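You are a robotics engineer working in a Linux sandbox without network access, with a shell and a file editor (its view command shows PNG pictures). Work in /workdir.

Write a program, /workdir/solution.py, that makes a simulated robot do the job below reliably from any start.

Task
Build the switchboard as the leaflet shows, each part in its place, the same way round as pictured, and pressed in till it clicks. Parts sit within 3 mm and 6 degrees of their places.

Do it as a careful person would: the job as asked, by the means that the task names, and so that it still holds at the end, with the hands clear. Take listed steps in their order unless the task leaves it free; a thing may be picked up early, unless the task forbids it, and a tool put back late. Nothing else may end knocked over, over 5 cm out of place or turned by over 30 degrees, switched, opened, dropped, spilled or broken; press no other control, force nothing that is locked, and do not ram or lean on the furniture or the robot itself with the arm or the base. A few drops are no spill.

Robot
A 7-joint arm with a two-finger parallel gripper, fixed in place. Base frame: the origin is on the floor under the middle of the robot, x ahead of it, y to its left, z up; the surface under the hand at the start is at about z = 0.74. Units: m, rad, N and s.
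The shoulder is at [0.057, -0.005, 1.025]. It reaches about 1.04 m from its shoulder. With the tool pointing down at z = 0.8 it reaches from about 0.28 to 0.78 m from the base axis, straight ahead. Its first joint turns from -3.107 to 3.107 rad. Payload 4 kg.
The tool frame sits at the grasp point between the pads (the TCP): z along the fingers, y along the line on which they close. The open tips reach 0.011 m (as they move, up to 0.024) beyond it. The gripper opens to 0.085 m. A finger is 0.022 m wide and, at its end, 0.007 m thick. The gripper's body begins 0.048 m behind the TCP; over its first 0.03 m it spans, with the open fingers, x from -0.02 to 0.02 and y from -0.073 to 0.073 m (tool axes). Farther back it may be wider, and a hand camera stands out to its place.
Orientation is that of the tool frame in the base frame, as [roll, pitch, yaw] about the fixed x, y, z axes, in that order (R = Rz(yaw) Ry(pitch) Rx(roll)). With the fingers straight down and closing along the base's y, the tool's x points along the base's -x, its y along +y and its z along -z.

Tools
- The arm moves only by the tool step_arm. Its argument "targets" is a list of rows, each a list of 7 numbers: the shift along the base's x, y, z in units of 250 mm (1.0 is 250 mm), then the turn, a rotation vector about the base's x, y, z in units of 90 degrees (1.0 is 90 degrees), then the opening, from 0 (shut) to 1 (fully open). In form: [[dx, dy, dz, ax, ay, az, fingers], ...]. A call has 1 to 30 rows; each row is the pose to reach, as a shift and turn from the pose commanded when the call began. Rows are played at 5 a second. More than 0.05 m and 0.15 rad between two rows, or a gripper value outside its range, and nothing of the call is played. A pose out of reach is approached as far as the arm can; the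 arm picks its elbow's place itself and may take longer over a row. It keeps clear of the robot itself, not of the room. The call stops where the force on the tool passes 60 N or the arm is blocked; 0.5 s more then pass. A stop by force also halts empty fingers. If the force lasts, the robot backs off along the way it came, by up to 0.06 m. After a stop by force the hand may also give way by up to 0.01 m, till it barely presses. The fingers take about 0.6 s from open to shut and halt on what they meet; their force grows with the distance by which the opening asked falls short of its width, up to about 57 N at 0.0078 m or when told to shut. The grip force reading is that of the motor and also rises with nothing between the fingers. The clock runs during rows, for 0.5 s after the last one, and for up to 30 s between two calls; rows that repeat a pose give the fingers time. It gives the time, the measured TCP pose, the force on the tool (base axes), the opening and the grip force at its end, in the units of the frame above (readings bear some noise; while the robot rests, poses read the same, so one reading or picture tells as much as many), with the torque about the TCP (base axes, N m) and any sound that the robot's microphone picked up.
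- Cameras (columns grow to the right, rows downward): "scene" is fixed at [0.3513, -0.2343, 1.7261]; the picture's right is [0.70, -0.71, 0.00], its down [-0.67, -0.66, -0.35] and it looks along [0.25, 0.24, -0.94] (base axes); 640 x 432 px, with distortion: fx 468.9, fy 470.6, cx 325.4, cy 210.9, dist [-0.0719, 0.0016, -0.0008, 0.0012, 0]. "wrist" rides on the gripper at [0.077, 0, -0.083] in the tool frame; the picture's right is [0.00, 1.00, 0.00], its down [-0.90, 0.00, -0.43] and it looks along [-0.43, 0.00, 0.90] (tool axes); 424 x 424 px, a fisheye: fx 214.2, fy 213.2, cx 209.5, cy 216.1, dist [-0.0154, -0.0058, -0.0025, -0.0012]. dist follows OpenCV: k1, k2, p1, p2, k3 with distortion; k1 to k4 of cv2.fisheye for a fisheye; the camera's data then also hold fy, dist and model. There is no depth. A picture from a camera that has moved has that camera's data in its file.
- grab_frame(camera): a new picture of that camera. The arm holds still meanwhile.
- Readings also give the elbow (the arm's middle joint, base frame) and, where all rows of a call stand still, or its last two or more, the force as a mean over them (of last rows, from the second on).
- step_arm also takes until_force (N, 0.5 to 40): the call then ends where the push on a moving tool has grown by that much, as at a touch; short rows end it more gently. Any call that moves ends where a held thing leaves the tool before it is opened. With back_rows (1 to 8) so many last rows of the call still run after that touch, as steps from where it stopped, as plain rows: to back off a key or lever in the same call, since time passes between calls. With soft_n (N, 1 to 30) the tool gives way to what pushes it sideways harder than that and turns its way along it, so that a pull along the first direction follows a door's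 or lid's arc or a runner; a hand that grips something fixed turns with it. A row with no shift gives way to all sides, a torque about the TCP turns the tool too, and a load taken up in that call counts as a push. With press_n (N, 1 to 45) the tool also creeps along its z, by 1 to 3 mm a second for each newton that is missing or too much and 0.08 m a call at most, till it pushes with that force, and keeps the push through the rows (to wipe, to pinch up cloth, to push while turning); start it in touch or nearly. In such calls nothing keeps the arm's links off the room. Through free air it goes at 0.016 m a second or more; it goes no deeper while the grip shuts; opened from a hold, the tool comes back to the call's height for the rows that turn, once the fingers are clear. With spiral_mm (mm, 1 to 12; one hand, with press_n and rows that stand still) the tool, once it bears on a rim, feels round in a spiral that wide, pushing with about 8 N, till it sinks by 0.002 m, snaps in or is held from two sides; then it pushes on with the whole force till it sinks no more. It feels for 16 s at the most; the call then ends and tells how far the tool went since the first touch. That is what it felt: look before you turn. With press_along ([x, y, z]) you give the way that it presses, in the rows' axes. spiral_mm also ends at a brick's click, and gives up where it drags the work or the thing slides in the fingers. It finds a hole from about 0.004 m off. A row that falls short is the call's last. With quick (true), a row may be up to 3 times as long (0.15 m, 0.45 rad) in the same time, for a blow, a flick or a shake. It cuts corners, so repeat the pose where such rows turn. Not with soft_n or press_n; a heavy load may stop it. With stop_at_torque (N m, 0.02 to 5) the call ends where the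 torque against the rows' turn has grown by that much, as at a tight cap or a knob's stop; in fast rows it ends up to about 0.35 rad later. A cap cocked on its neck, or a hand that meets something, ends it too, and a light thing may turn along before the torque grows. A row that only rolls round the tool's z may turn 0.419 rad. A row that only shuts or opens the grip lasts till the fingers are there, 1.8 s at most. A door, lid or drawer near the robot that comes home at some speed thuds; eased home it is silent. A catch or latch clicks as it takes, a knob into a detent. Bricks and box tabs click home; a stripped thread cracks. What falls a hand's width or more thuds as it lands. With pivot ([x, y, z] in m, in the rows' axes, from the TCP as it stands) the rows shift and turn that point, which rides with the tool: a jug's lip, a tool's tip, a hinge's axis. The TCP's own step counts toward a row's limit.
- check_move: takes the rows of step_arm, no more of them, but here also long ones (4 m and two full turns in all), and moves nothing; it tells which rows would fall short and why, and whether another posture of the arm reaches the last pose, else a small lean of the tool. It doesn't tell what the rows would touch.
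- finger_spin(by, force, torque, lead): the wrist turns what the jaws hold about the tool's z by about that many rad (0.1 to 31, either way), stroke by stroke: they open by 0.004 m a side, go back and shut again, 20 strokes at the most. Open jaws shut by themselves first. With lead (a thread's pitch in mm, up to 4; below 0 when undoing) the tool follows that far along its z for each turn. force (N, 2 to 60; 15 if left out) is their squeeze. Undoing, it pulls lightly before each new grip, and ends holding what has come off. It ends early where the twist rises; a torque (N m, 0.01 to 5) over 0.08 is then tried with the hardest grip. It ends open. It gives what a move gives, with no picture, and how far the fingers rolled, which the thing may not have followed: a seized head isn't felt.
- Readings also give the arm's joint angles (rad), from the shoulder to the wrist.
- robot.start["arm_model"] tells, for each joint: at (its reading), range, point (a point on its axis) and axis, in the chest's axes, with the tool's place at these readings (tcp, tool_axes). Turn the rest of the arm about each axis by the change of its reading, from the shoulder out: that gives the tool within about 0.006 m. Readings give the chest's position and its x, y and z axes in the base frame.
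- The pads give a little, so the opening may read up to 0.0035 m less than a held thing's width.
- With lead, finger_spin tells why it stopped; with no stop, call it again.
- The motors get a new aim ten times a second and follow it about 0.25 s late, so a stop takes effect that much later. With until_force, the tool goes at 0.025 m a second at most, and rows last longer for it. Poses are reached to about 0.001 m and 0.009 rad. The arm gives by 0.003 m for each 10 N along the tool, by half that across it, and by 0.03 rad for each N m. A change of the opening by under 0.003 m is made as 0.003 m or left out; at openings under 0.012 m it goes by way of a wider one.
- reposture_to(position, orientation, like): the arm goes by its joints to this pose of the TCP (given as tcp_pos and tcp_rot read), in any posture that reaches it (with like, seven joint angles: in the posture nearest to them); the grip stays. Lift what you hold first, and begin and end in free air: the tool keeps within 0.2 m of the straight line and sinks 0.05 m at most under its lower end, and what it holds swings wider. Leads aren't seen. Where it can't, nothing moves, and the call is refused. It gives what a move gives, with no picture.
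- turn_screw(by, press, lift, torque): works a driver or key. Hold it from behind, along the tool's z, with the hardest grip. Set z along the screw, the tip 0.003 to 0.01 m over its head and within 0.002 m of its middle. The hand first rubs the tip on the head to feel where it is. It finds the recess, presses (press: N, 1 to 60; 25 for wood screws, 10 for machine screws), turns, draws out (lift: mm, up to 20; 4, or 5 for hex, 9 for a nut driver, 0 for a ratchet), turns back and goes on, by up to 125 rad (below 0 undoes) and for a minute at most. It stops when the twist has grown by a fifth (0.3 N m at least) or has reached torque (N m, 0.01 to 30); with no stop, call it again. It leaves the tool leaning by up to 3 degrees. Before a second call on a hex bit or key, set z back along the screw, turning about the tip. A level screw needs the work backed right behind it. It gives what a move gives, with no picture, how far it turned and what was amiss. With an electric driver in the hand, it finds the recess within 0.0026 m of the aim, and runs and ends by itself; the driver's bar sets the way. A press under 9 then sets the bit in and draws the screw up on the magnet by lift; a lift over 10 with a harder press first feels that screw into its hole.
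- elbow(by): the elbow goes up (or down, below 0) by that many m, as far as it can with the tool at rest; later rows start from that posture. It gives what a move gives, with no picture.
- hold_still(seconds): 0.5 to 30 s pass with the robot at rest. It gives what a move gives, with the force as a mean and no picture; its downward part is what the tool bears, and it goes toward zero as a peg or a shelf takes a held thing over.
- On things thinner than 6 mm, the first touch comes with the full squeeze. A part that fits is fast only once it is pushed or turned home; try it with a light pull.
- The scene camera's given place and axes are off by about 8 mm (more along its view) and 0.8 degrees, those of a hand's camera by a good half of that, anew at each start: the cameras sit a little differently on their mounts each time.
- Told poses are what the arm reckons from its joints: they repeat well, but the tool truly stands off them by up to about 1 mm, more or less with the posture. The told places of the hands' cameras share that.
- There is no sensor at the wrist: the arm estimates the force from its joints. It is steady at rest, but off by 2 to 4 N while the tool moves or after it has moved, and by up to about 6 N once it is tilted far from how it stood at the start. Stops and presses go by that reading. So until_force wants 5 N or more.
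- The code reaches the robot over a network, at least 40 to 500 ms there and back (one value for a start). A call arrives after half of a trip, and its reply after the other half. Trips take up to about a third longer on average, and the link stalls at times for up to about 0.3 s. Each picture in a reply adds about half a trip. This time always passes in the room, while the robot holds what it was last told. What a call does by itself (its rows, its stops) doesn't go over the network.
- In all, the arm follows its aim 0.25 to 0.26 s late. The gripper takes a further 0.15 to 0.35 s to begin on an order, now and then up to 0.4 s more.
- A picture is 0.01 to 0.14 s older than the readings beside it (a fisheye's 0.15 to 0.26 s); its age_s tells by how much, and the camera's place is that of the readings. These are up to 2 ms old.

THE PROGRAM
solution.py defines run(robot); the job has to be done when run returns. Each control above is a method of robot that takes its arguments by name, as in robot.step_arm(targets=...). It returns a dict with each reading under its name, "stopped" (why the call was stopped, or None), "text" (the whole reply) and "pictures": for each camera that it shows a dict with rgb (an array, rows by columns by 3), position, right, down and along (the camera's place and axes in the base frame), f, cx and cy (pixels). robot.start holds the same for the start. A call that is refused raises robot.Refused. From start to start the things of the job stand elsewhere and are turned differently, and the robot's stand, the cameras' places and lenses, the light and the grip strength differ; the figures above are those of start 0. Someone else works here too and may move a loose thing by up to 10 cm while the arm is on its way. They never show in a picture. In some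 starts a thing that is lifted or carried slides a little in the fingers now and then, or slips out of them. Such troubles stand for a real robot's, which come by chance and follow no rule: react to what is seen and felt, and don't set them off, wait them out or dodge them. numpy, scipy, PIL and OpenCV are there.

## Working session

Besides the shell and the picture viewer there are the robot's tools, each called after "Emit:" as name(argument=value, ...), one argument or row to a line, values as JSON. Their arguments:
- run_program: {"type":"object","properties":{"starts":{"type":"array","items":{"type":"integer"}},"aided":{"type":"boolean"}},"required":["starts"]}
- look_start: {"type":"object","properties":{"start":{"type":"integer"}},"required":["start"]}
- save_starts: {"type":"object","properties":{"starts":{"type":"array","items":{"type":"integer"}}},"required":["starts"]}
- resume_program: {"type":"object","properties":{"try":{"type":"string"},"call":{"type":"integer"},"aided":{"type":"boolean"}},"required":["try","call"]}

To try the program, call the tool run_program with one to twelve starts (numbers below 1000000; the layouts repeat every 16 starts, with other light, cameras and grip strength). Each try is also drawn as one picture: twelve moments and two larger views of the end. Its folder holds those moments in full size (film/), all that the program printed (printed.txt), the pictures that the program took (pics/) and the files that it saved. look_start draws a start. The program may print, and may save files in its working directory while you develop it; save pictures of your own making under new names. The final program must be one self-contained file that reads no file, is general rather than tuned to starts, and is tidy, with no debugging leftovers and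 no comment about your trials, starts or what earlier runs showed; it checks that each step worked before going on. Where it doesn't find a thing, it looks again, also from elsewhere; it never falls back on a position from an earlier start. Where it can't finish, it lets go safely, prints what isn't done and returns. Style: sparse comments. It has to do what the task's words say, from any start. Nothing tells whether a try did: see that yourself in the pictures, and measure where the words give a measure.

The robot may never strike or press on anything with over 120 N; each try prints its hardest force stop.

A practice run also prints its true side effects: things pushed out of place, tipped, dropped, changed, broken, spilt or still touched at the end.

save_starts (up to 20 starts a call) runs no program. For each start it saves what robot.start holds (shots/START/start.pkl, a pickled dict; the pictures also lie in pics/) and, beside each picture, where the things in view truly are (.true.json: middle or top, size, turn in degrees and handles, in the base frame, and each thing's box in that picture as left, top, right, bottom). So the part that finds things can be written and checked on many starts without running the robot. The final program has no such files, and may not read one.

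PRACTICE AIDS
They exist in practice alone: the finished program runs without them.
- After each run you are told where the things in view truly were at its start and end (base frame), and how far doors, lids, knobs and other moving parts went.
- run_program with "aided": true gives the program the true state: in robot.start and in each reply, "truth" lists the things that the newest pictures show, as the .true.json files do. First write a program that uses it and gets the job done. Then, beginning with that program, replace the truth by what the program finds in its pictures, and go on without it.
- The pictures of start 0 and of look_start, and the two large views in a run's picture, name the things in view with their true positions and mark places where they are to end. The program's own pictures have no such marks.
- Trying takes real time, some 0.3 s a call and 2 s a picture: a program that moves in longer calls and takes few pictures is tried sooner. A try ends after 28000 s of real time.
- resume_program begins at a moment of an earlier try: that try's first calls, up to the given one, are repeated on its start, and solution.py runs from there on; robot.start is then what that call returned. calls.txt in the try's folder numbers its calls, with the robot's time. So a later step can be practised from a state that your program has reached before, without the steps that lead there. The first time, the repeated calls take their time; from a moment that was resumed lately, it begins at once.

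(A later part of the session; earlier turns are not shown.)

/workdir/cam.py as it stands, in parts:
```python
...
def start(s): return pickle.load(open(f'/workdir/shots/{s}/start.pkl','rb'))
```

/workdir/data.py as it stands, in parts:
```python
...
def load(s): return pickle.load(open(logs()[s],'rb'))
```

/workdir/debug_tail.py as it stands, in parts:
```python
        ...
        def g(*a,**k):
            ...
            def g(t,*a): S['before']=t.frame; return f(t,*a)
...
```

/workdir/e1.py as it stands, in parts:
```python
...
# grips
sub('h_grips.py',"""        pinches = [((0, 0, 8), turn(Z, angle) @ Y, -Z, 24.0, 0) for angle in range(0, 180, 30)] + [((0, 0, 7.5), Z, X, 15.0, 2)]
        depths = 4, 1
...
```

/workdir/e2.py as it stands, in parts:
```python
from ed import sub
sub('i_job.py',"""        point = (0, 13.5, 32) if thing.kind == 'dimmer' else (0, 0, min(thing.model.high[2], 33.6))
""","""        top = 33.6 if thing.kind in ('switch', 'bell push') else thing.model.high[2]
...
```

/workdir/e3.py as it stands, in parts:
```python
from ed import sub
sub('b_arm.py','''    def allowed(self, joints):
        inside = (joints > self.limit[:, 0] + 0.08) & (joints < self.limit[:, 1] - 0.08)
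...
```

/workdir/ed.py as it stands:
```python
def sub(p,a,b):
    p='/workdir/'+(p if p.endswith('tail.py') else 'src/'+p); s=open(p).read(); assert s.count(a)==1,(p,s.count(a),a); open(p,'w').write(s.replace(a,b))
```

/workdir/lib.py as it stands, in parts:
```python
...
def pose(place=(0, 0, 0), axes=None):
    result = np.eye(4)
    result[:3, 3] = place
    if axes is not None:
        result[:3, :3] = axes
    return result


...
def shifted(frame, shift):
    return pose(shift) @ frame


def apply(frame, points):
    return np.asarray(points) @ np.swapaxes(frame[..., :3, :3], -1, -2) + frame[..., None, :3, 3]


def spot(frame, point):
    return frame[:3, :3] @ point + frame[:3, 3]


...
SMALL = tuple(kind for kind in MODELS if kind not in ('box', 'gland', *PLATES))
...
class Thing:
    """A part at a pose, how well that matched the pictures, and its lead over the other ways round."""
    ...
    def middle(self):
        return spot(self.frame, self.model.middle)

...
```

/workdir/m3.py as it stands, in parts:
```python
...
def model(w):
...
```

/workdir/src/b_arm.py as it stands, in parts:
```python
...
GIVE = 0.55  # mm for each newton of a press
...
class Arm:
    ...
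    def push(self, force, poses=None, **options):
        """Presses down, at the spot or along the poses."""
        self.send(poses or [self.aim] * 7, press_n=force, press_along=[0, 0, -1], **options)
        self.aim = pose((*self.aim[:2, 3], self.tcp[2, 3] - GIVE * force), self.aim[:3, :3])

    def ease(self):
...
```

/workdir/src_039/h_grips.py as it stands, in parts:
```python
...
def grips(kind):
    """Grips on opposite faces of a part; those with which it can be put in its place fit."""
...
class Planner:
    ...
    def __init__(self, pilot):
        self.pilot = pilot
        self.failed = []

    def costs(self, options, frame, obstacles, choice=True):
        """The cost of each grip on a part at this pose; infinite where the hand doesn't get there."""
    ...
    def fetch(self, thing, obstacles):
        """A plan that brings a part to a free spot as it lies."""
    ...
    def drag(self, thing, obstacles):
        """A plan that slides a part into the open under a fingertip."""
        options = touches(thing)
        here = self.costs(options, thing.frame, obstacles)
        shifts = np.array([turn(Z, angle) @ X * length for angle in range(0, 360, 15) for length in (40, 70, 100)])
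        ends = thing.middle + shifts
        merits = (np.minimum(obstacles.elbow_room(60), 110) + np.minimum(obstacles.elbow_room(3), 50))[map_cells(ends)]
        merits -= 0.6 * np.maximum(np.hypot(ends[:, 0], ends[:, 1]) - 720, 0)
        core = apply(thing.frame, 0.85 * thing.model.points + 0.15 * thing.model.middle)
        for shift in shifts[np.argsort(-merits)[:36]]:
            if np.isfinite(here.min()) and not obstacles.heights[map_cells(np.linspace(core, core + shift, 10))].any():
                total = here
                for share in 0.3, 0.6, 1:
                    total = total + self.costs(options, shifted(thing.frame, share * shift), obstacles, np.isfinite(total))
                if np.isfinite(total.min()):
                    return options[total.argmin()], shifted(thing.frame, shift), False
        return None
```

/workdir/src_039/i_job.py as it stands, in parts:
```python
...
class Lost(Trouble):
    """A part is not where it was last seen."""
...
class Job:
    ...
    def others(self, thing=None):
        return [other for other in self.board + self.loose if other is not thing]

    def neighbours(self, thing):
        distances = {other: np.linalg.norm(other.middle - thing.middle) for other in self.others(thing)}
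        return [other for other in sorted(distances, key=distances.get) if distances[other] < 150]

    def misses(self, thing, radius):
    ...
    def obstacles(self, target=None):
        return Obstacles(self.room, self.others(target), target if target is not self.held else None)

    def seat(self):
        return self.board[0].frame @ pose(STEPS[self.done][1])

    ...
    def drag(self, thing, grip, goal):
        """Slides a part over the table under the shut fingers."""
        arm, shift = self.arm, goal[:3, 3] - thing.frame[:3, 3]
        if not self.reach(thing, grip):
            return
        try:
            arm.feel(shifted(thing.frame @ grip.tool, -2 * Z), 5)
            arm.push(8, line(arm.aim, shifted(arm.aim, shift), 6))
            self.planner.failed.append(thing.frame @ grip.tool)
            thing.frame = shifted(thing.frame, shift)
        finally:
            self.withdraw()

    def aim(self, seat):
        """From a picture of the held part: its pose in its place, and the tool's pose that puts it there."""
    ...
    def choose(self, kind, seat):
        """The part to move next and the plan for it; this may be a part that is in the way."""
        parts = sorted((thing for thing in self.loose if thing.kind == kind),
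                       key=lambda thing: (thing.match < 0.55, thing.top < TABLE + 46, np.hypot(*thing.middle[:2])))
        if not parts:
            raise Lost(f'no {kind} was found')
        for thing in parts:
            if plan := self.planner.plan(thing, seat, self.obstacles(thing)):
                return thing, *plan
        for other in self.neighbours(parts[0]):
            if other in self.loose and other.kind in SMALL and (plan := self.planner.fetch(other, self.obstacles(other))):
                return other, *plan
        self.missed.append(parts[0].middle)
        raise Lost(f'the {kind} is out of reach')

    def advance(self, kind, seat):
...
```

View /workdir/v/a.png

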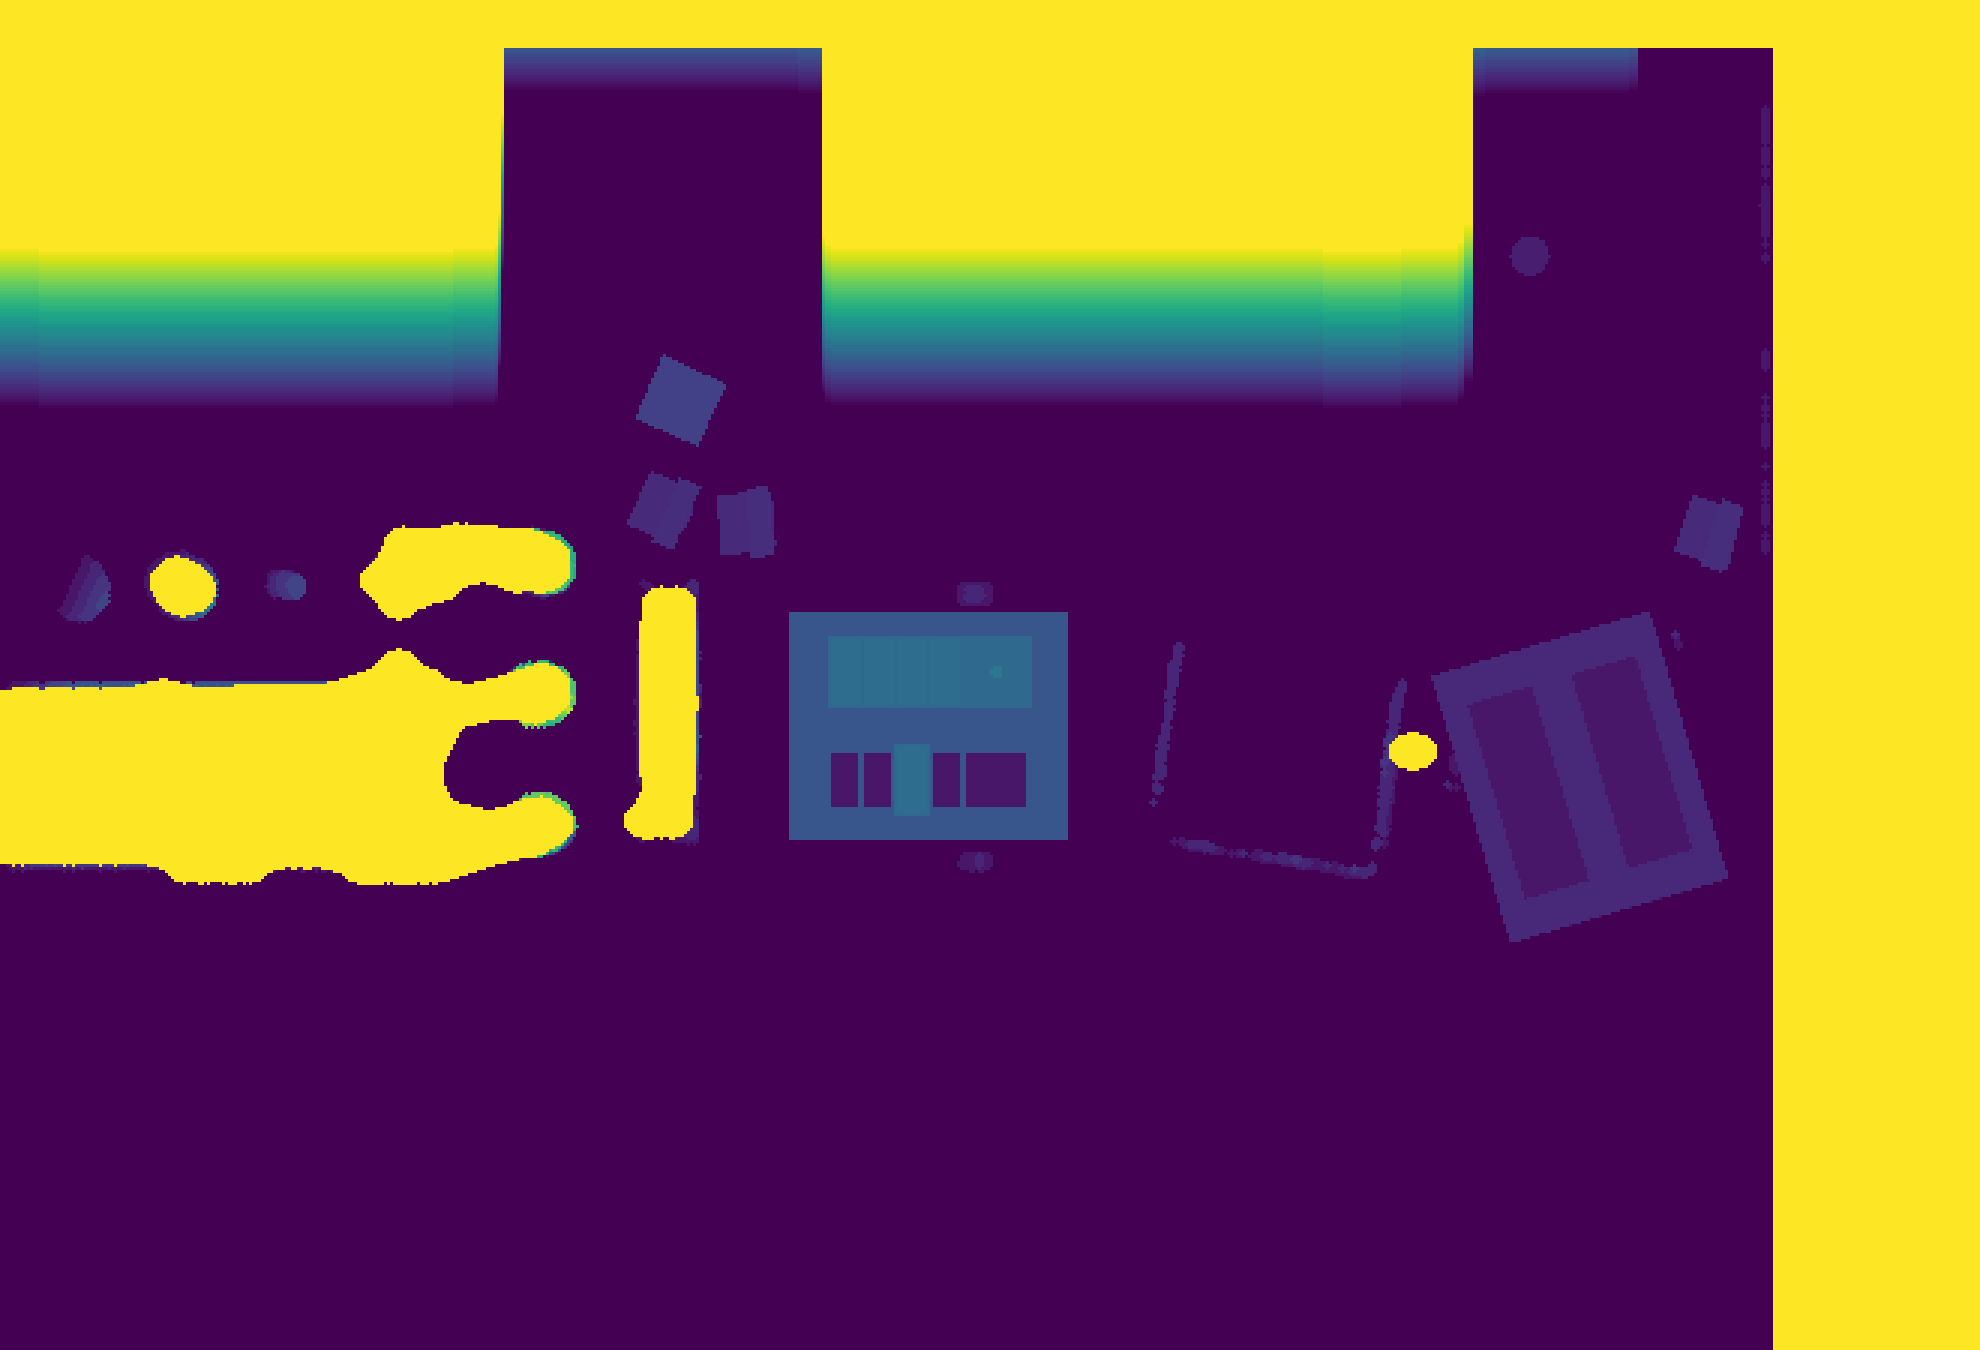

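```bash
cd /workdir; cat > e4.py <<'E'
from ed import sub
sub('b_arm.py','''        self.aim = pose((*self.aim[:2, 3], self.tcp[2, 3] - GIVE * force), self.aim[:3, :3])
''','''        if not self.stopped:
            self.aim = pose((*self.aim[:2, 3], self.tcp[2, 3] - GIVE * force), self.aim[:3, :3])
''')
sub('h_grips.py','''        self.failed = []
''','''        self.failed, self.tight_spots = [], []
''')
sub('h_grips.py','''        """A plan that slides a part into the open under a fingertip."""
''','''        """A plan that slides a part into the open under a fingertip, if possible to where it can be gripped."""
        def hemmed_in(plan):
            return self.costs(grips(thing.kind), 0.85 * plan[1] + 0.15 * thing.frame, obstacles).min() > 8

''')
sub('h_grips.py','''        core = apply(thing.frame, 0.85 * thing.model.points + 0.15 * thing.model.middle)
        for shift in shifts[np.argsort(-merits)[:36]]:
            if np.isfinite(here.min()) and not obstacles''','''        merits -= sum(40 * (np.linalg.norm(ends - place, axis=1) < 25) for place in self.tight_spots)
        core, plans = apply(thing.frame, 0.85 * thing.model.points + 0.15 * thing.model.middle), []
        for shift in shifts[np.argsort(-merits)[:36]] if np.isfinite(here.min()) else ():
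            if len(plans) < 10 and not obstacles''')
sub('h_grips.py','''                    return options[total.argmin()], shifted(thing.frame, shift), False
        return None
''','''                    plans.append((options[total.argmin()], shifted(thing.frame, shift), False))
        return min(plans, key=hemmed_in, default=None)
''')
sub('i_job.py','''            self.planner.failed.append(thing.frame @ grip.tool)
            thing.frame = shifted''','''            self.planner.failed.append(thing.frame @ grip.tool)
            self.planner.tight_spots.append(thing.middle)
            thing.frame = shifted''')
sub('i_job.py','''    def neighbours(self, thing):
        distances = {other: np.linalg.norm(other.middle - thing.middle) for other in self.others(thing)}
        return [other for other in sorted(distances, key=distances.get) if distances[other] < 150]
''','''    def neighbours(self, thing, radius=150):
        distances = {other: np.linalg.norm(other.middle - thing.middle) for other in self.others(thing)}
        return [other for other in sorted(distances, key=distances.get) if distances[other] < radius]
''')
sub('i_job.py','''        for thing in parts:
            if plan := self.planner.plan(thing, seat, self.obstacles(thing)):
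                return thing, *plan
        for other in self.neighbours(parts[0]):
            if other in self.loose and other.kind in SMALL and (plan := self.planner.fetch(other, self.obstacles(other))):
                return other, *plan
        self.missed.append(parts[0].middle)
        raise Lost(f'the {kind} is out of reach')
''','''        plans = ((thing, self.planner.plan(thing, seat, self.obstacles(thing))) for thing in parts)
        thing, plan = next((pair for pair in plans if pair[1]), (parts[0], None))
        if not plan or not plan[0].width:
            for other in self.neighbours(thing, 70 if plan else 150):
                aside = other in self.loose and other.kind in SMALL and self.planner.fetch(other, self.obstacles(other))
                if aside and (aside[0].width or not plan):
                    return other, *aside
        if not plan:
            self.missed.append(thing.middle)
            raise Lost(f'the {kind} is out of reach')
        return thing, *plan
''')
E
python e4.py; ./build.sh; cat > t_dr2.py <<'E'
from dev import *
import cam
room,B,L,tcp,q=pickle.load(open('dr83.pkl','rb'))
class Rb: pass
rob=Rb(); rob.start=cam.start(3); job=Job(rob); job.room=room; job.board=[Thing(*b) for b in B]; job.loose=[Thing(*b) for b in L]; job.pilot.box=job.board[0].frame; job.done=7
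for t in job.loose: t.match=0.8
for i in range(6):
    t0=time.time(); t,g,goal,final=job.choose('fuse',job.seat()); print(t.kind,t.middle.round(),g.width,round(g.cost,1),g.skew,spot(goal,t.model.middle).round(),final,round(time.time()-t0,1))
    if final: break
    if not g.width: job.planner.tight_spots.append(t.middle); goal=0.85*goal+0.15*t.frame
    t.frame=goal
E
python t_dr2.py
```

```text
lamp [710. 221. 751.] 44.3 0.6 False [372. 148. 751.] False 5.3
fuse [720. 276. 751.] 0 0.0 False [720. 206. 751.] False 6.3
fuse [720. 217. 751.] 44.3 0.0 False [400.  12. 751.] False 2.0
fuse [400.  12. 751.] 44.3 0.6 False [400.  12. 757.] False 2.4
fuse [400.  12. 757.] 44.3 0.0 False [539. 133. 783.] True 0.2
```

Emit:
run_program(
  starts=[85,83,88,89,90,91,92,93],
  aided=true,
)

```text
start 85: the program ran to its end; ended at 1426 s after 674 calls; force stops 3, the hardest at 60 N; side effects: none; picture: runs/042_start85/film.png
truly, at the start (base frame, m): module frame middle [0.47, -0.011, 0.753], turned 179.0 degrees; light switch module middle [0.718, 0.291, 0.751], turned 119.0 degrees; light switch module middle [0.716, 0.21, 0.751], turned -38.0 degrees; light switch module middle [0.708, -0.006, 0.757], turned -98.0 degrees; light switch module middle [0.818, -0.284, 0.751], turned 170.0 degrees; fan dimmer module middle [0.71, -0.155, 0.761], turned 48.0 degrees; pilot lamp module middle [0.73, 0.138, 0.751], turned -62.0 degrees; fuse module middle [0.797, -0.192, 0.751], turned -39.0 degrees; bell push module middle [0.741, -0.065, 0.757], turned -92.0 degrees; light switch module middle [0.743, -0.272, 0.757], turned -100.0 degrees; socket module middle [0.71, 0.062, 0.756], turned -95.0 degrees; dimmer knob middle [0.711, -0.325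, 0.747], turned 175.0 degrees; cover plate middle [0.55, -0.247, 0.752], turned 173.0 degrees
truly, at the end (base frame, m): light switch module middle [0.611, 0.211, 0.783], turned -90.0 degrees; light switch module middle [0.611, 0.234, 0.783], turned -91.0 degrees; light switch module middle [0.611, 0.256, 0.783], turned -90.0 degrees; light switch module middle [0.539, 0.189, 0.783], turned -90.0 degrees; fan dimmer module middle [0.611, 0.155, 0.786], turned -90.0 degrees; pilot lamp module middle [0.539, 0.257, 0.782], turned -90.0 degrees; fuse module middle [0.539, 0.234, 0.782], turned -90.0 degrees; bell push module middle [0.539, 0.212, 0.783], turned -91.0 degrees; light switch module middle [0.611, 0.189, 0.783], turned -90.0 degrees; socket module middle [0.539, 0.155, 0.781], turned -90.0 degrees; dimmer knob middle [0.611, 0.155, 0.805], turned -83.0 degrees; cover plate middle [0.575, 0.2, 0.789], turned 90.0 degrees; plate rest middle [0.551, -0.027, 0.745], turned -102.0 degrees; plate rest middle [0.572, -0.22, 0.745], turned -90.0 degrees; inlet elbow middle [0.517, 0.382, 0.77], turned -90.0 degrees
frame: clicked in
switch: clicked in
switch: clicked in
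switch: clicked in
switch: clicked in
dimmer: clicked in
trying again: the part left the fingers
bell push: clicked in
fuse: clicked in
lamp: clicked in
socket: clicked in
switch: clicked in
cover: clicked in
trying again: the part left the fingers
knob: clicked in
robot 1426s real 1316s cpu 163s pics 122 rss 283

start 83: the program ran to its end; ended at 2028 s after 907 calls; force stops 1, the hardest at 60 N; side effects: none; picture: runs/042_start83/film.png
truly, at the start (base frame, m): module frame middle [0.474, -0.089, 0.751], turned 170.0 degrees; light switch module middle [0.729, 0.135, 0.757], turned -86.0 degrees; light switch module middle [0.682, -0.029, 0.751], turned 70.0 degrees; light switch module middle [0.742, -0.148, 0.751], turned -39.0 degrees; light switch module middle [0.705, -0.421, 0.751], turned 72.0 degrees; fan dimmer module middle [0.738, 0.072, 0.761], turned -60.0 degrees; pilot lamp module middle [0.71, 0.222, 0.751], turned 95.0 degrees; fuse module middle [0.72, 0.277, 0.751], turned 66.0 degrees; bell push module middle [0.818, -0.293, 0.751], turned 123.0 degrees; light switch module middle [0.717, -0.296, 0.751], turned 66.0 degrees; socket module middle [0.791, 0.266, 0.756], turned 65.0 degrees; dimmer knob middle [0.888, -0.301, 0.747], turned -76.0 degrees; cover plate middle [0.541, -0.334, 0.754], turned 16.0 degrees; plate rest middle [0.572, -0.32, 0.745], turned -90.0 degrees; plate rest middle [0.553, -0.13, 0.745], turned -99.0 degrees
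truly, at the end (base frame, m): module frame middle [0.575, 0.1, 0.781], turned -90.0 degrees; light switch module middle [0.611, 0.134, 0.783], turned -90.0 degrees; light switch module middle [0.611, 0.156, 0.783], turned -90.0 degrees; light switch module middle [0.611, 0.111, 0.783], turned -90.0 degrees; light switch module middle [0.539, 0.089, 0.783], turned -90.0 degrees; fan dimmer module middle [0.611, 0.055, 0.786], turned 90.0 degrees; pilot lamp module middle [0.539, 0.156, 0.782], turned 90.0 degrees; fuse module middle [0.539, 0.134, 0.782], turned 90.0 degrees; bell push module middle [0.539, 0.111, 0.783], turned -90.0 degrees; light switch module middle [0.611, 0.089, 0.783], turned -90.0 degrees; socket module middle [0.539, 0.055, 0.781], turned -90.0 degrees; dimmer knob middle [0.611, 0.055, 0.805], turned 36.0 degrees; cover plate middle [0.575, 0.1, 0.789], turned -90.0 degrees; plate rest middle [0.553, -0.13, 0.745], turned -99.0 degrees; inlet elbow middle [0.517, 0.282, 0.77], turned -90.0 degrees; filter spout middle [0.623, 0.273, 0.828], turned -90.0 degrees
frame: clicked in
switch: clicked in
switch: clicked in
trying again: the part left the fingers
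trying again: the grip on the switch failed
switch: clicked in
switch: clicked in
dimmer: clicked in
bell push: clicked in
fuse: clicked in
lamp: clicked in
socket: clicked in
switch: clicked in
cover: clicked in
trying again: the part left the fingers
trying again: the part left the fingers
trying again: the part left the fingers
knob: clicked in
robot 2028s real 1776s cpu 297s pics 189 rss 406

start 88: the program ran to its end; ended at 1025 s after 544 calls; force stops 2, the hardest at 60 N; side effects: none; picture: runs/042_start88/film.png
truly, at the start (base frame, m): module frame middle [0.51, 0.015, 0.752], turned -164.0 degrees; light switch module middle [0.727, 0.337, 0.751], turned -122.0 degrees; light switch module middle [0.736, 0.171, 0.757], turned -70.0 degrees; light switch module middle [0.745, -0.122, 0.751], turned 37.0 degrees; light switch module middle [0.871, -0.216, 0.751], turned -73.0 degrees; fan dimmer module middle [0.675, -0.141, 0.761], turned -154.0 degrees; pilot lamp module middle [0.715, 0.238, 0.757], turned -59.0 degrees; fuse module middle [0.736, 0.036, 0.757], turned -87.0 degrees; bell push module middle [0.713, -0.045, 0.757], turned -93.0 degrees; light switch module middle [0.788, -0.302, 0.751], turned 94.0 degrees; socket module middle [0.727, 0.109, 0.756], turned -72.0 degrees; dimmer knob middle [0.701, -0.311, 0.747], turned 6.0 degrees; cover plate middle [0.52, -0.214, 0.754], turned -85.0 degrees; inlet elbow middle [0.517, 0.382, 0.77], turned -90.0 degrees; plate rest middle [0.572, -0.01, 0.745], turned -90.0 degrees; fitting stand middle [0.585, 0.373, 0.752], turned -90.0 degrees
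truly, at the end (base frame, m): module frame middle [0.575, 0.2, 0.781], turned -90.0 degrees; light switch module middle [0.611, 0.212, 0.783], turned -90.0 degrees; light switch module middle [0.611, 0.234, 0.783], turned -90.0 degrees; light switch module middle [0.611, 0.257, 0.783], turned -90.0 degrees; light switch module middle [0.539, 0.189, 0.783], turned -90.0 degrees; fan dimmer module middle [0.611, 0.155, 0.786], turned 90.0 degrees; pilot lamp module middle [0.539, 0.256, 0.782], turned 90.0 degrees; fuse module middle [0.539, 0.234, 0.782], turned 90.0 degrees; bell push module middle [0.539, 0.211, 0.783], turned -90.0 degrees; light switch module middle [0.611, 0.189, 0.783], turned -90.0 degrees; socket module middle [0.539, 0.155, 0.781], turned -90.0 degrees; dimmer knob middle [0.611, 0.155, 0.805], turned 98.0 degrees; cover plate middle [0.575, 0.2, 0.789], turned 90.0 degrees; plate rest middle [0.572, -0.01, 0.745], turned -90.0 degrees; plate rest middle [0.52, -0.214, 0.745], turned -85.0 degrees; inlet elbow middle [0.517, 0.382, 0.77], turned -90.0 degrees
frame: clicked in
switch: clicked in
switch: clicked in
switch: clicked in
switch: clicked in
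dimmer: clicked in
bell push: clicked in
fuse: clicked in
lamp: clicked in
socket: clicked in
switch: clicked in
cover: clicked in
knob: clicked in
robot 1024s real 1068s cpu 107s pics 77 rss 312

start 89: the program ran to its end; ended at 1552 s after 755 calls; force stops 0; side effects: none; picture: runs/042_start89/film.png
truly, at the start (base frame, m): module frame middle [0.554, 0.005, 0.754], turned -91.0 degrees; light switch module middle [0.76, 0.019, 0.751], turned -173.0 degrees; light switch module middle [0.712, 0.293, 0.751], turned 149.0 degrees; light switch module middle [0.715, 0.076, 0.751], turned -89.0 degrees; light switch module middle [0.735, -0.223, 0.757], turned -53.0 degrees; fan dimmer module middle [0.74, -0.12, 0.761], turned -69.0 degrees; pilot lamp module middle [0.698, 0.216, 0.751], turned -84.0 degrees; fuse module middle [0.719, 0.129, 0.751], turned 90.0 degrees; light switch module middle [0.68, -0.006, 0.751], turned 177.0 degrees; socket module middle [0.8, 0.376, 0.756], turned -148.0 degrees; dimmer knob middle [0.633, -0.292, 0.747], turned 23.0 degrees; cover plate middle [0.428, -0.216, 0.753], turned 179.0 degrees; plate rest middle [0.509, -0.224, 0.745], turned -104.0 degrees; plate rest middle [0.554, 0.005, 0.745], turned -91.0 degrees; switchboard leaflet middle [0.884, 0.06, 0.873], turned -90.0 degrees
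truly, at the end (base frame, m): light switch module middle [0.611, 0.211, 0.783], turned -90.0 degrees; light switch module middle [0.539, 0.189, 0.783], turned -90.0 degrees; light switch module middle [0.611, 0.234, 0.783], turned -90.0 degrees; light switch module middle [0.611, 0.189, 0.783], turned -90.0 degrees; fan dimmer module middle [0.611, 0.155, 0.786], turned -90.0 degrees; pilot lamp module middle [0.539, 0.256, 0.782], turned 90.0 degrees; fuse module middle [0.539, 0.234, 0.782], turned -90.0 degrees; bell push module middle [0.539, 0.211, 0.783], turned -90.0 degrees; light switch module middle [0.611, 0.256, 0.783], turned -90.0 degrees; socket module middle [0.539, 0.155, 0.781], turned -90.0 degrees; dimmer knob middle [0.611, 0.155, 0.805], turned -161.0 degrees; cover plate middle [0.575, 0.2, 0.789], turned 90.0 degrees; plate rest middle [0.554, 0.005, 0.745], turned -91.0 degrees; plate rest middle [0.509, -0.224, 0.745], turned -104.0 degrees; inlet elbow middle [0.517, 0.382, 0.77], turned -90.0 degrees
frame: clicked in
switch: clicked in
switch: clicked in
trying again: the part left the fingers
switch: clicked in
switch: clicked in
dimmer: clicked in
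bell push: clicked in
fuse: clicked in
lamp: clicked in
socket: clicked in
switch: clicked in
cover: clicked in
trying again: the part left the fingers
trying again: the part left the fingers
knob: clicked in
robot 1552s real 1408s cpu 170s pics 150 rss 302

start 90: the program ran to its end; ended at 1554 s after 755 calls; force stops 1, the hardest at 60 N; side effects: none; picture: runs/042_start90/film.png
truly, at the start (base frame, m): module frame middle [0.549, -0.009, 0.754], turned -87.0 degrees; light switch module middle [0.715, 0.306, 0.751], turned -76.0 degrees; light switch module middle [0.626, 0.315, 0.751], turned 103.0 degrees; light switch module middle [0.73, 0.006, 0.751], turned -177.0 degrees; light switch module middle [0.9, -0.208, 0.751], turned 170.0 degrees; fan dimmer module middle [0.711, 0.175, 0.761], turned 130.0 degrees; pilot lamp module middle [0.805, 0.409, 0.751], turned -138.0 degrees; fuse module middle [0.728, -0.271, 0.751], turned -7.0 degrees; bell push module middle [0.665, -0.023, 0.751], turned 2.0 degrees; light switch module middle [0.688, -0.155, 0.751], turned 131.0 degrees; socket module middle [0.699, 0.083, 0.756], turned -174.0 degrees; dimmer knob middle [0.784, -0.207, 0.747], turned 139.0 degrees; cover plate middle [0.545, -0.223, 0.754], turned -95.0 degrees; plate rest middle [0.545, -0.223, 0.745], turned -95.0 degrees; plate rest middle [0.549, -0.009, 0.745], turned -87.0 degrees
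truly, at the end (base frame, m): light switch module middle [0.611, 0.189, 0.783], turned -90.0 degrees; light switch module middle [0.611, 0.257, 0.783], turned -90.0 degrees; light switch module middle [0.611, 0.212, 0.783], turned -90.0 degrees; light switch module middle [0.539, 0.189, 0.783], turned -90.0 degrees; fan dimmer module middle [0.611, 0.155, 0.786], turned -90.0 degrees; pilot lamp module middle [0.539, 0.256, 0.782], turned 90.0 degrees; fuse module middle [0.539, 0.234, 0.782], turned -90.0 degrees; bell push module middle [0.539, 0.211, 0.783], turned -90.0 degrees; light switch module middle [0.611, 0.234, 0.783], turned -90.0 degrees; socket module middle [0.539, 0.155, 0.781], turned -90.0 degrees; dimmer knob middle [0.611, 0.155, 0.805], turned 40.0 degrees; cover plate middle [0.575, 0.2, 0.789], turned 90.0 degrees; plate rest middle [0.549, -0.009, 0.745], turned -87.0 degrees; plate rest middle [0.545, -0.223, 0.745], turned -95.0 degrees; inlet elbow middle [0.517, 0.382, 0.77], turned -90.0 degrees
frame: clicked in
trying again: the part left the fingers
switch: clicked in
switch: clicked in
switch: clicked in
trying again: the part left the fingers
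switch: clicked in
dimmer: clicked in
bell push: clicked in
fuse: clicked in
lamp: clicked in
socket: clicked in
switch: clicked in
trying again: the part left the fingers
cover: clicked in
knob: clicked in
robot 1554s real 1432s cpu 215s pics 147 rss 463

start 91: the program ran to its end; ended at 1249 s after 619 calls; force stops 0; side effects: none; picture: runs/042_start91/film.png
truly, at the start (base frame, m): module frame middle [0.559, 0.002, 0.754], turned 94.0 degrees; light switch module middle [0.766, 0.337, 0.751], turned -150.0 degrees; light switch module middle [0.719, 0.21, 0.751], turned 116.0 degrees; light switch module middle [0.76, 0.007, 0.751], turned -178.0 degrees; light switch module middle [0.691, -0.084, 0.751], turned 47.0 degrees; fan dimmer module middle [0.683, -0.172, 0.761], turned -85.0 degrees; pilot lamp module middle [0.738, 0.272, 0.751], turned -99.0 degrees; fuse module middle [0.727, 0.059, 0.757], turned -80.0 degrees; bell push module middle [0.69, -0.009, 0.751], turned 111.0 degrees; light switch module middle [0.692, -0.253, 0.751], turned 35.0 degrees; socket module middle [0.714, 0.12, 0.756], turned 137.0 degrees; dimmer knob middle [0.832, -0.212, 0.747], turned -47.0 degrees; cover plate middle [0.445, -0.233, 0.749], turned 146.0 degrees; inlet elbow middle [0.517, 0.382, 0.77], turned -90.0 degrees; filter housing middle [0.51, 0.459, 0.79], turned 90.0 degrees; plate rest middle [0.572, -0.01, 0.745], turned -90.0 degrees
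truly, at the end (base frame, m): light switch module middle [0.539, 0.189, 0.783], turned -90.0 degrees; light switch module middle [0.611, 0.211, 0.783], turned -90.0 degrees; light switch module middle [0.611, 0.189, 0.783], turned -90.0 degrees; light switch module middle [0.611, 0.256, 0.783], turned -90.0 degrees; fan dimmer module middle [0.611, 0.155, 0.786], turned 90.0 degrees; pilot lamp module middle [0.539, 0.256, 0.782], turned 90.0 degrees; fuse module middle [0.539, 0.234, 0.782], turned -90.0 degrees; bell push module middle [0.539, 0.211, 0.783], turned -90.0 degrees; light switch module middle [0.611, 0.234, 0.783], turned -90.0 degrees; socket module middle [0.539, 0.155, 0.781], turned -90.0 degrees; dimmer knob middle [0.611, 0.155, 0.805], turned 81.0 degrees; cover plate middle [0.575, 0.2, 0.789], turned 90.0 degrees; plate rest middle [0.572, -0.01, 0.745], turned -90.0 degrees; plate rest middle [0.572, -0.22, 0.745], turned -90.0 degrees; inlet elbow middle [0.517, 0.382, 0.77], turned -90.0 degrees
frame: clicked in
switch: clicked in
switch: clicked in
switch: clicked in
switch: clicked in
dimmer: clicked in
bell push: clicked in
fuse: clicked in
lamp: clicked in
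socket: clicked in
trying again: the part left the fingers
switch: clicked in
cover: clicked in
knob: clicked in
robot 1249s real 1192s cpu 139s pics 100 rss 267

start 92: the program ran to its end; ended at 1315 s after 679 calls; force stops 0; side effects: none; picture: runs/042_start92/film.png
truly, at the start (base frame, m): module frame middle [0.549, -0.083, 0.752], turned 86.0 degrees; light switch module middle [0.743, 0.057, 0.751], turned 162.0 degrees; light switch module middle [0.792, 0.224, 0.751], turned -44.0 degrees; light switch module middle [0.749, -0.12, 0.751], turned 69.0 degrees; light switch module middle [0.799, -0.3, 0.751], turned -173.0 degrees; fan dimmer module middle [0.688, -0.24, 0.761], turned 26.0 degrees; pilot lamp module middle [0.733, 0.128, 0.751], turned 61.0 degrees; fuse module middle [0.729, -0.058, 0.757], turned -101.0 degrees; bell push module middle [0.685, -0.151, 0.751], turned 129.0 degrees; light switch module middle [0.708, -0.313, 0.751], turned -15.0 degrees; socket module middle [0.677, 0.035, 0.756], turned -82.0 degrees; dimmer knob middle [0.683, -0.378, 0.747], turned 3.0 degrees; cover plate middle [0.475, -0.324, 0.752], turned -1.0 degrees; plate rest middle [0.572, -0.32, 0.745], turned -90.0 degrees; plate rest middle [0.572, -0.11, 0.745], turned -90.0 degrees
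truly, at the end (base frame, m): module frame middle [0.575, 0.1, 0.781], turned -90.0 degrees; light switch module middle [0.611, 0.156, 0.783], turned -90.0 degrees; light switch module middle [0.611, 0.089, 0.783], turned -90.0 degrees; light switch module middle [0.611, 0.134, 0.783], turned -90.0 degrees; light switch module middle [0.539, 0.089, 0.783], turned -90.0 degrees; fan dimmer module middle [0.611, 0.055, 0.786], turned -90.0 degrees; pilot lamp module middle [0.539, 0.156, 0.782], turned 90.0 degrees; fuse module middle [0.539, 0.134, 0.782], turned -90.0 degrees; bell push module middle [0.539, 0.111, 0.783], turned -89.0 degrees; light switch module middle [0.611, 0.111, 0.783], turned -90.0 degrees; socket module middle [0.539, 0.055, 0.781], turned -90.0 degrees; dimmer knob middle [0.611, 0.055, 0.805], turned -55.0 degrees; cover plate middle [0.575, 0.1, 0.789], turned -90.0 degrees; plate rest middle [0.572, -0.11, 0.745], turned -90.0 degrees; inlet elbow middle [0.517, 0.282, 0.77], turned -90.0 degrees; filter spout middle [0.623, 0.273, 0.828], turned -90.0 degrees
frame: clicked in
switch: clicked in
switch: clicked in
switch: clicked in
switch: clicked in
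trying again: the dimmer is no longer there
dimmer: clicked in
bell push: clicked in
fuse: clicked in
lamp: clicked in
socket: clicked in
trying again: the part left the fingers
switch: clicked in
cover: clicked in
knob: clicked in
robot 1315s real 1305s cpu 188s pics 125 rss 276

start 93: the program ran to its end; ended at 1033 s after 508 calls; force stops 1, the hardest at 60 N; side effects: none; picture: runs/042_start93/film.png
truly, at the start (base frame, m): module frame middle [0.469, -0.105, 0.751], turned -81.0 degrees; light switch module middle [0.763, 0.249, 0.751], turned 72.0 degrees; light switch module middle [0.729, 0.072, 0.751], turned -108.0 degrees; light switch module middle [0.705, -0.16, 0.757], turned -113.0 degrees; light switch module middle [0.7, -0.298, 0.757], turned -58.0 degrees; fan dimmer module middle [0.807, -0.406, 0.761], turned 0.0 degrees; pilot lamp module middle [0.699, 0.204, 0.751], turned -177.0 degrees; fuse module middle [0.731, -0.047, 0.757], turned -86.0 degrees; bell push module middle [0.698, 0.137, 0.751], turned 131.0 degrees; light switch module middle [0.682, -0.235, 0.751], turned -11.0 degrees; socket module middle [0.725, 0.006, 0.756], turned -86.0 degrees; dimmer knob middle [0.848, -0.312, 0.747], turned 140.0 degrees; cover plate middle [0.491, -0.333, 0.752], turned -103.0 degrees; plate rest middle [0.572, -0.11, 0.745], turned -90.0 degrees; plate rest middle [0.554, -0.308, 0.745], turned -94.0 degrees
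truly, at the end (base frame, m): module frame middle [0.575, 0.1, 0.781], turned -90.0 degrees; light switch module middle [0.539, 0.089, 0.783], turned -90.0 degrees; light switch module middle [0.611, 0.111, 0.783], turned -90.0 degrees; light switch module middle [0.611, 0.134, 0.783], turned -91.0 degrees; light switch module middle [0.611, 0.089, 0.783], turned -90.0 degrees; fan dimmer module middle [0.611, 0.055, 0.786], turned -90.0 degrees; pilot lamp module middle [0.539, 0.157, 0.782], turned 90.0 degrees; fuse module middle [0.539, 0.134, 0.782], turned -90.0 degrees; bell push module middle [0.539, 0.112, 0.783], turned -90.0 degrees; light switch module middle [0.611, 0.156, 0.783], turned -90.0 degrees; socket module middle [0.539, 0.055, 0.781], turned -90.0 degrees; dimmer knob middle [0.611, 0.055, 0.805], turned 71.0 degrees; cover plate middle [0.575, 0.1, 0.789], turned -90.0 degrees; plate rest middle [0.572, -0.11, 0.745], turned -90.0 degrees; inlet elbow middle [0.517, 0.282, 0.77], turned -90.0 degrees; filter spout middle [0.623, 0.273, 0.828], turned -90.0 degrees
frame: clicked in
switch: clicked in
switch: clicked in
switch: clicked in
switch: clicked in
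dimmer: clicked in
bell push: clicked in
fuse: clicked in
lamp: clicked in
socket: clicked in
switch: clicked in
cover: clicked in
knob: clicked in
robot 1032s real 1025s cpu 98s pics 76 rss 309
```

```bash
cd /workdir; cp -r src src_042; for r in runs/042_*; do echo "== $r drags $(grep -c '^ *[0-9.]* drag ' $r/trace.txt) noway $(grep -c 'travel !! NoWay' $r/trace.txt) repost $(grep -c ' reposture ' $r/trace.txt) maxchoose $(grep ' choose ' $r/trace.txt | awk '{print $3,$4,$5}' | cut -c1-22 | uniq -c | sort -n | tail -1)"; grep "leant\|blocked" $r/trace.txt | head -3 | cut -c1-200; grep "!!\|##" $r/trace.txt | grep -v "heard: snap$\|60 N\|left the\|no way there" | cut -c1-180 | head -14; done
```

```text
== runs/042_start83 drags 2 noway 13 repost 5 maxchoose      10 knob [610.7,54.6,797.6
 430.4 pick !! Lost the grip on the switch failed
1557.0   ## heard: thud
== runs/042_start85 drags 0 noway 2 repost 1 maxchoose       5 knob [610.8,156.2,798.
== runs/042_start88 drags 1 noway 0 repost 1 maxchoose       4 switch [611.0,212.3,76
== runs/042_start89 drags 0 noway 0 repost 4 maxchoose       5 knob [610.7,155.3,796.
== runs/042_start90 drags 3 noway 0 repost 5 maxchoose       7 switch [611.0,256.6,76
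 193.8   ## heard: thud
== runs/042_start91 drags 0 noway 2 repost 2 maxchoose       4 switch [539.5,188.7,76
== runs/042_start92 drags 0 noway 2 repost 2 maxchoose       5 switch [538.0,88.7,765
 542.5 pick !! Lost the dimmer is no longer there
== runs/042_start93 drags 0 noway 0 repost 3 maxchoose       3 switch [610.9,111.6,76
```

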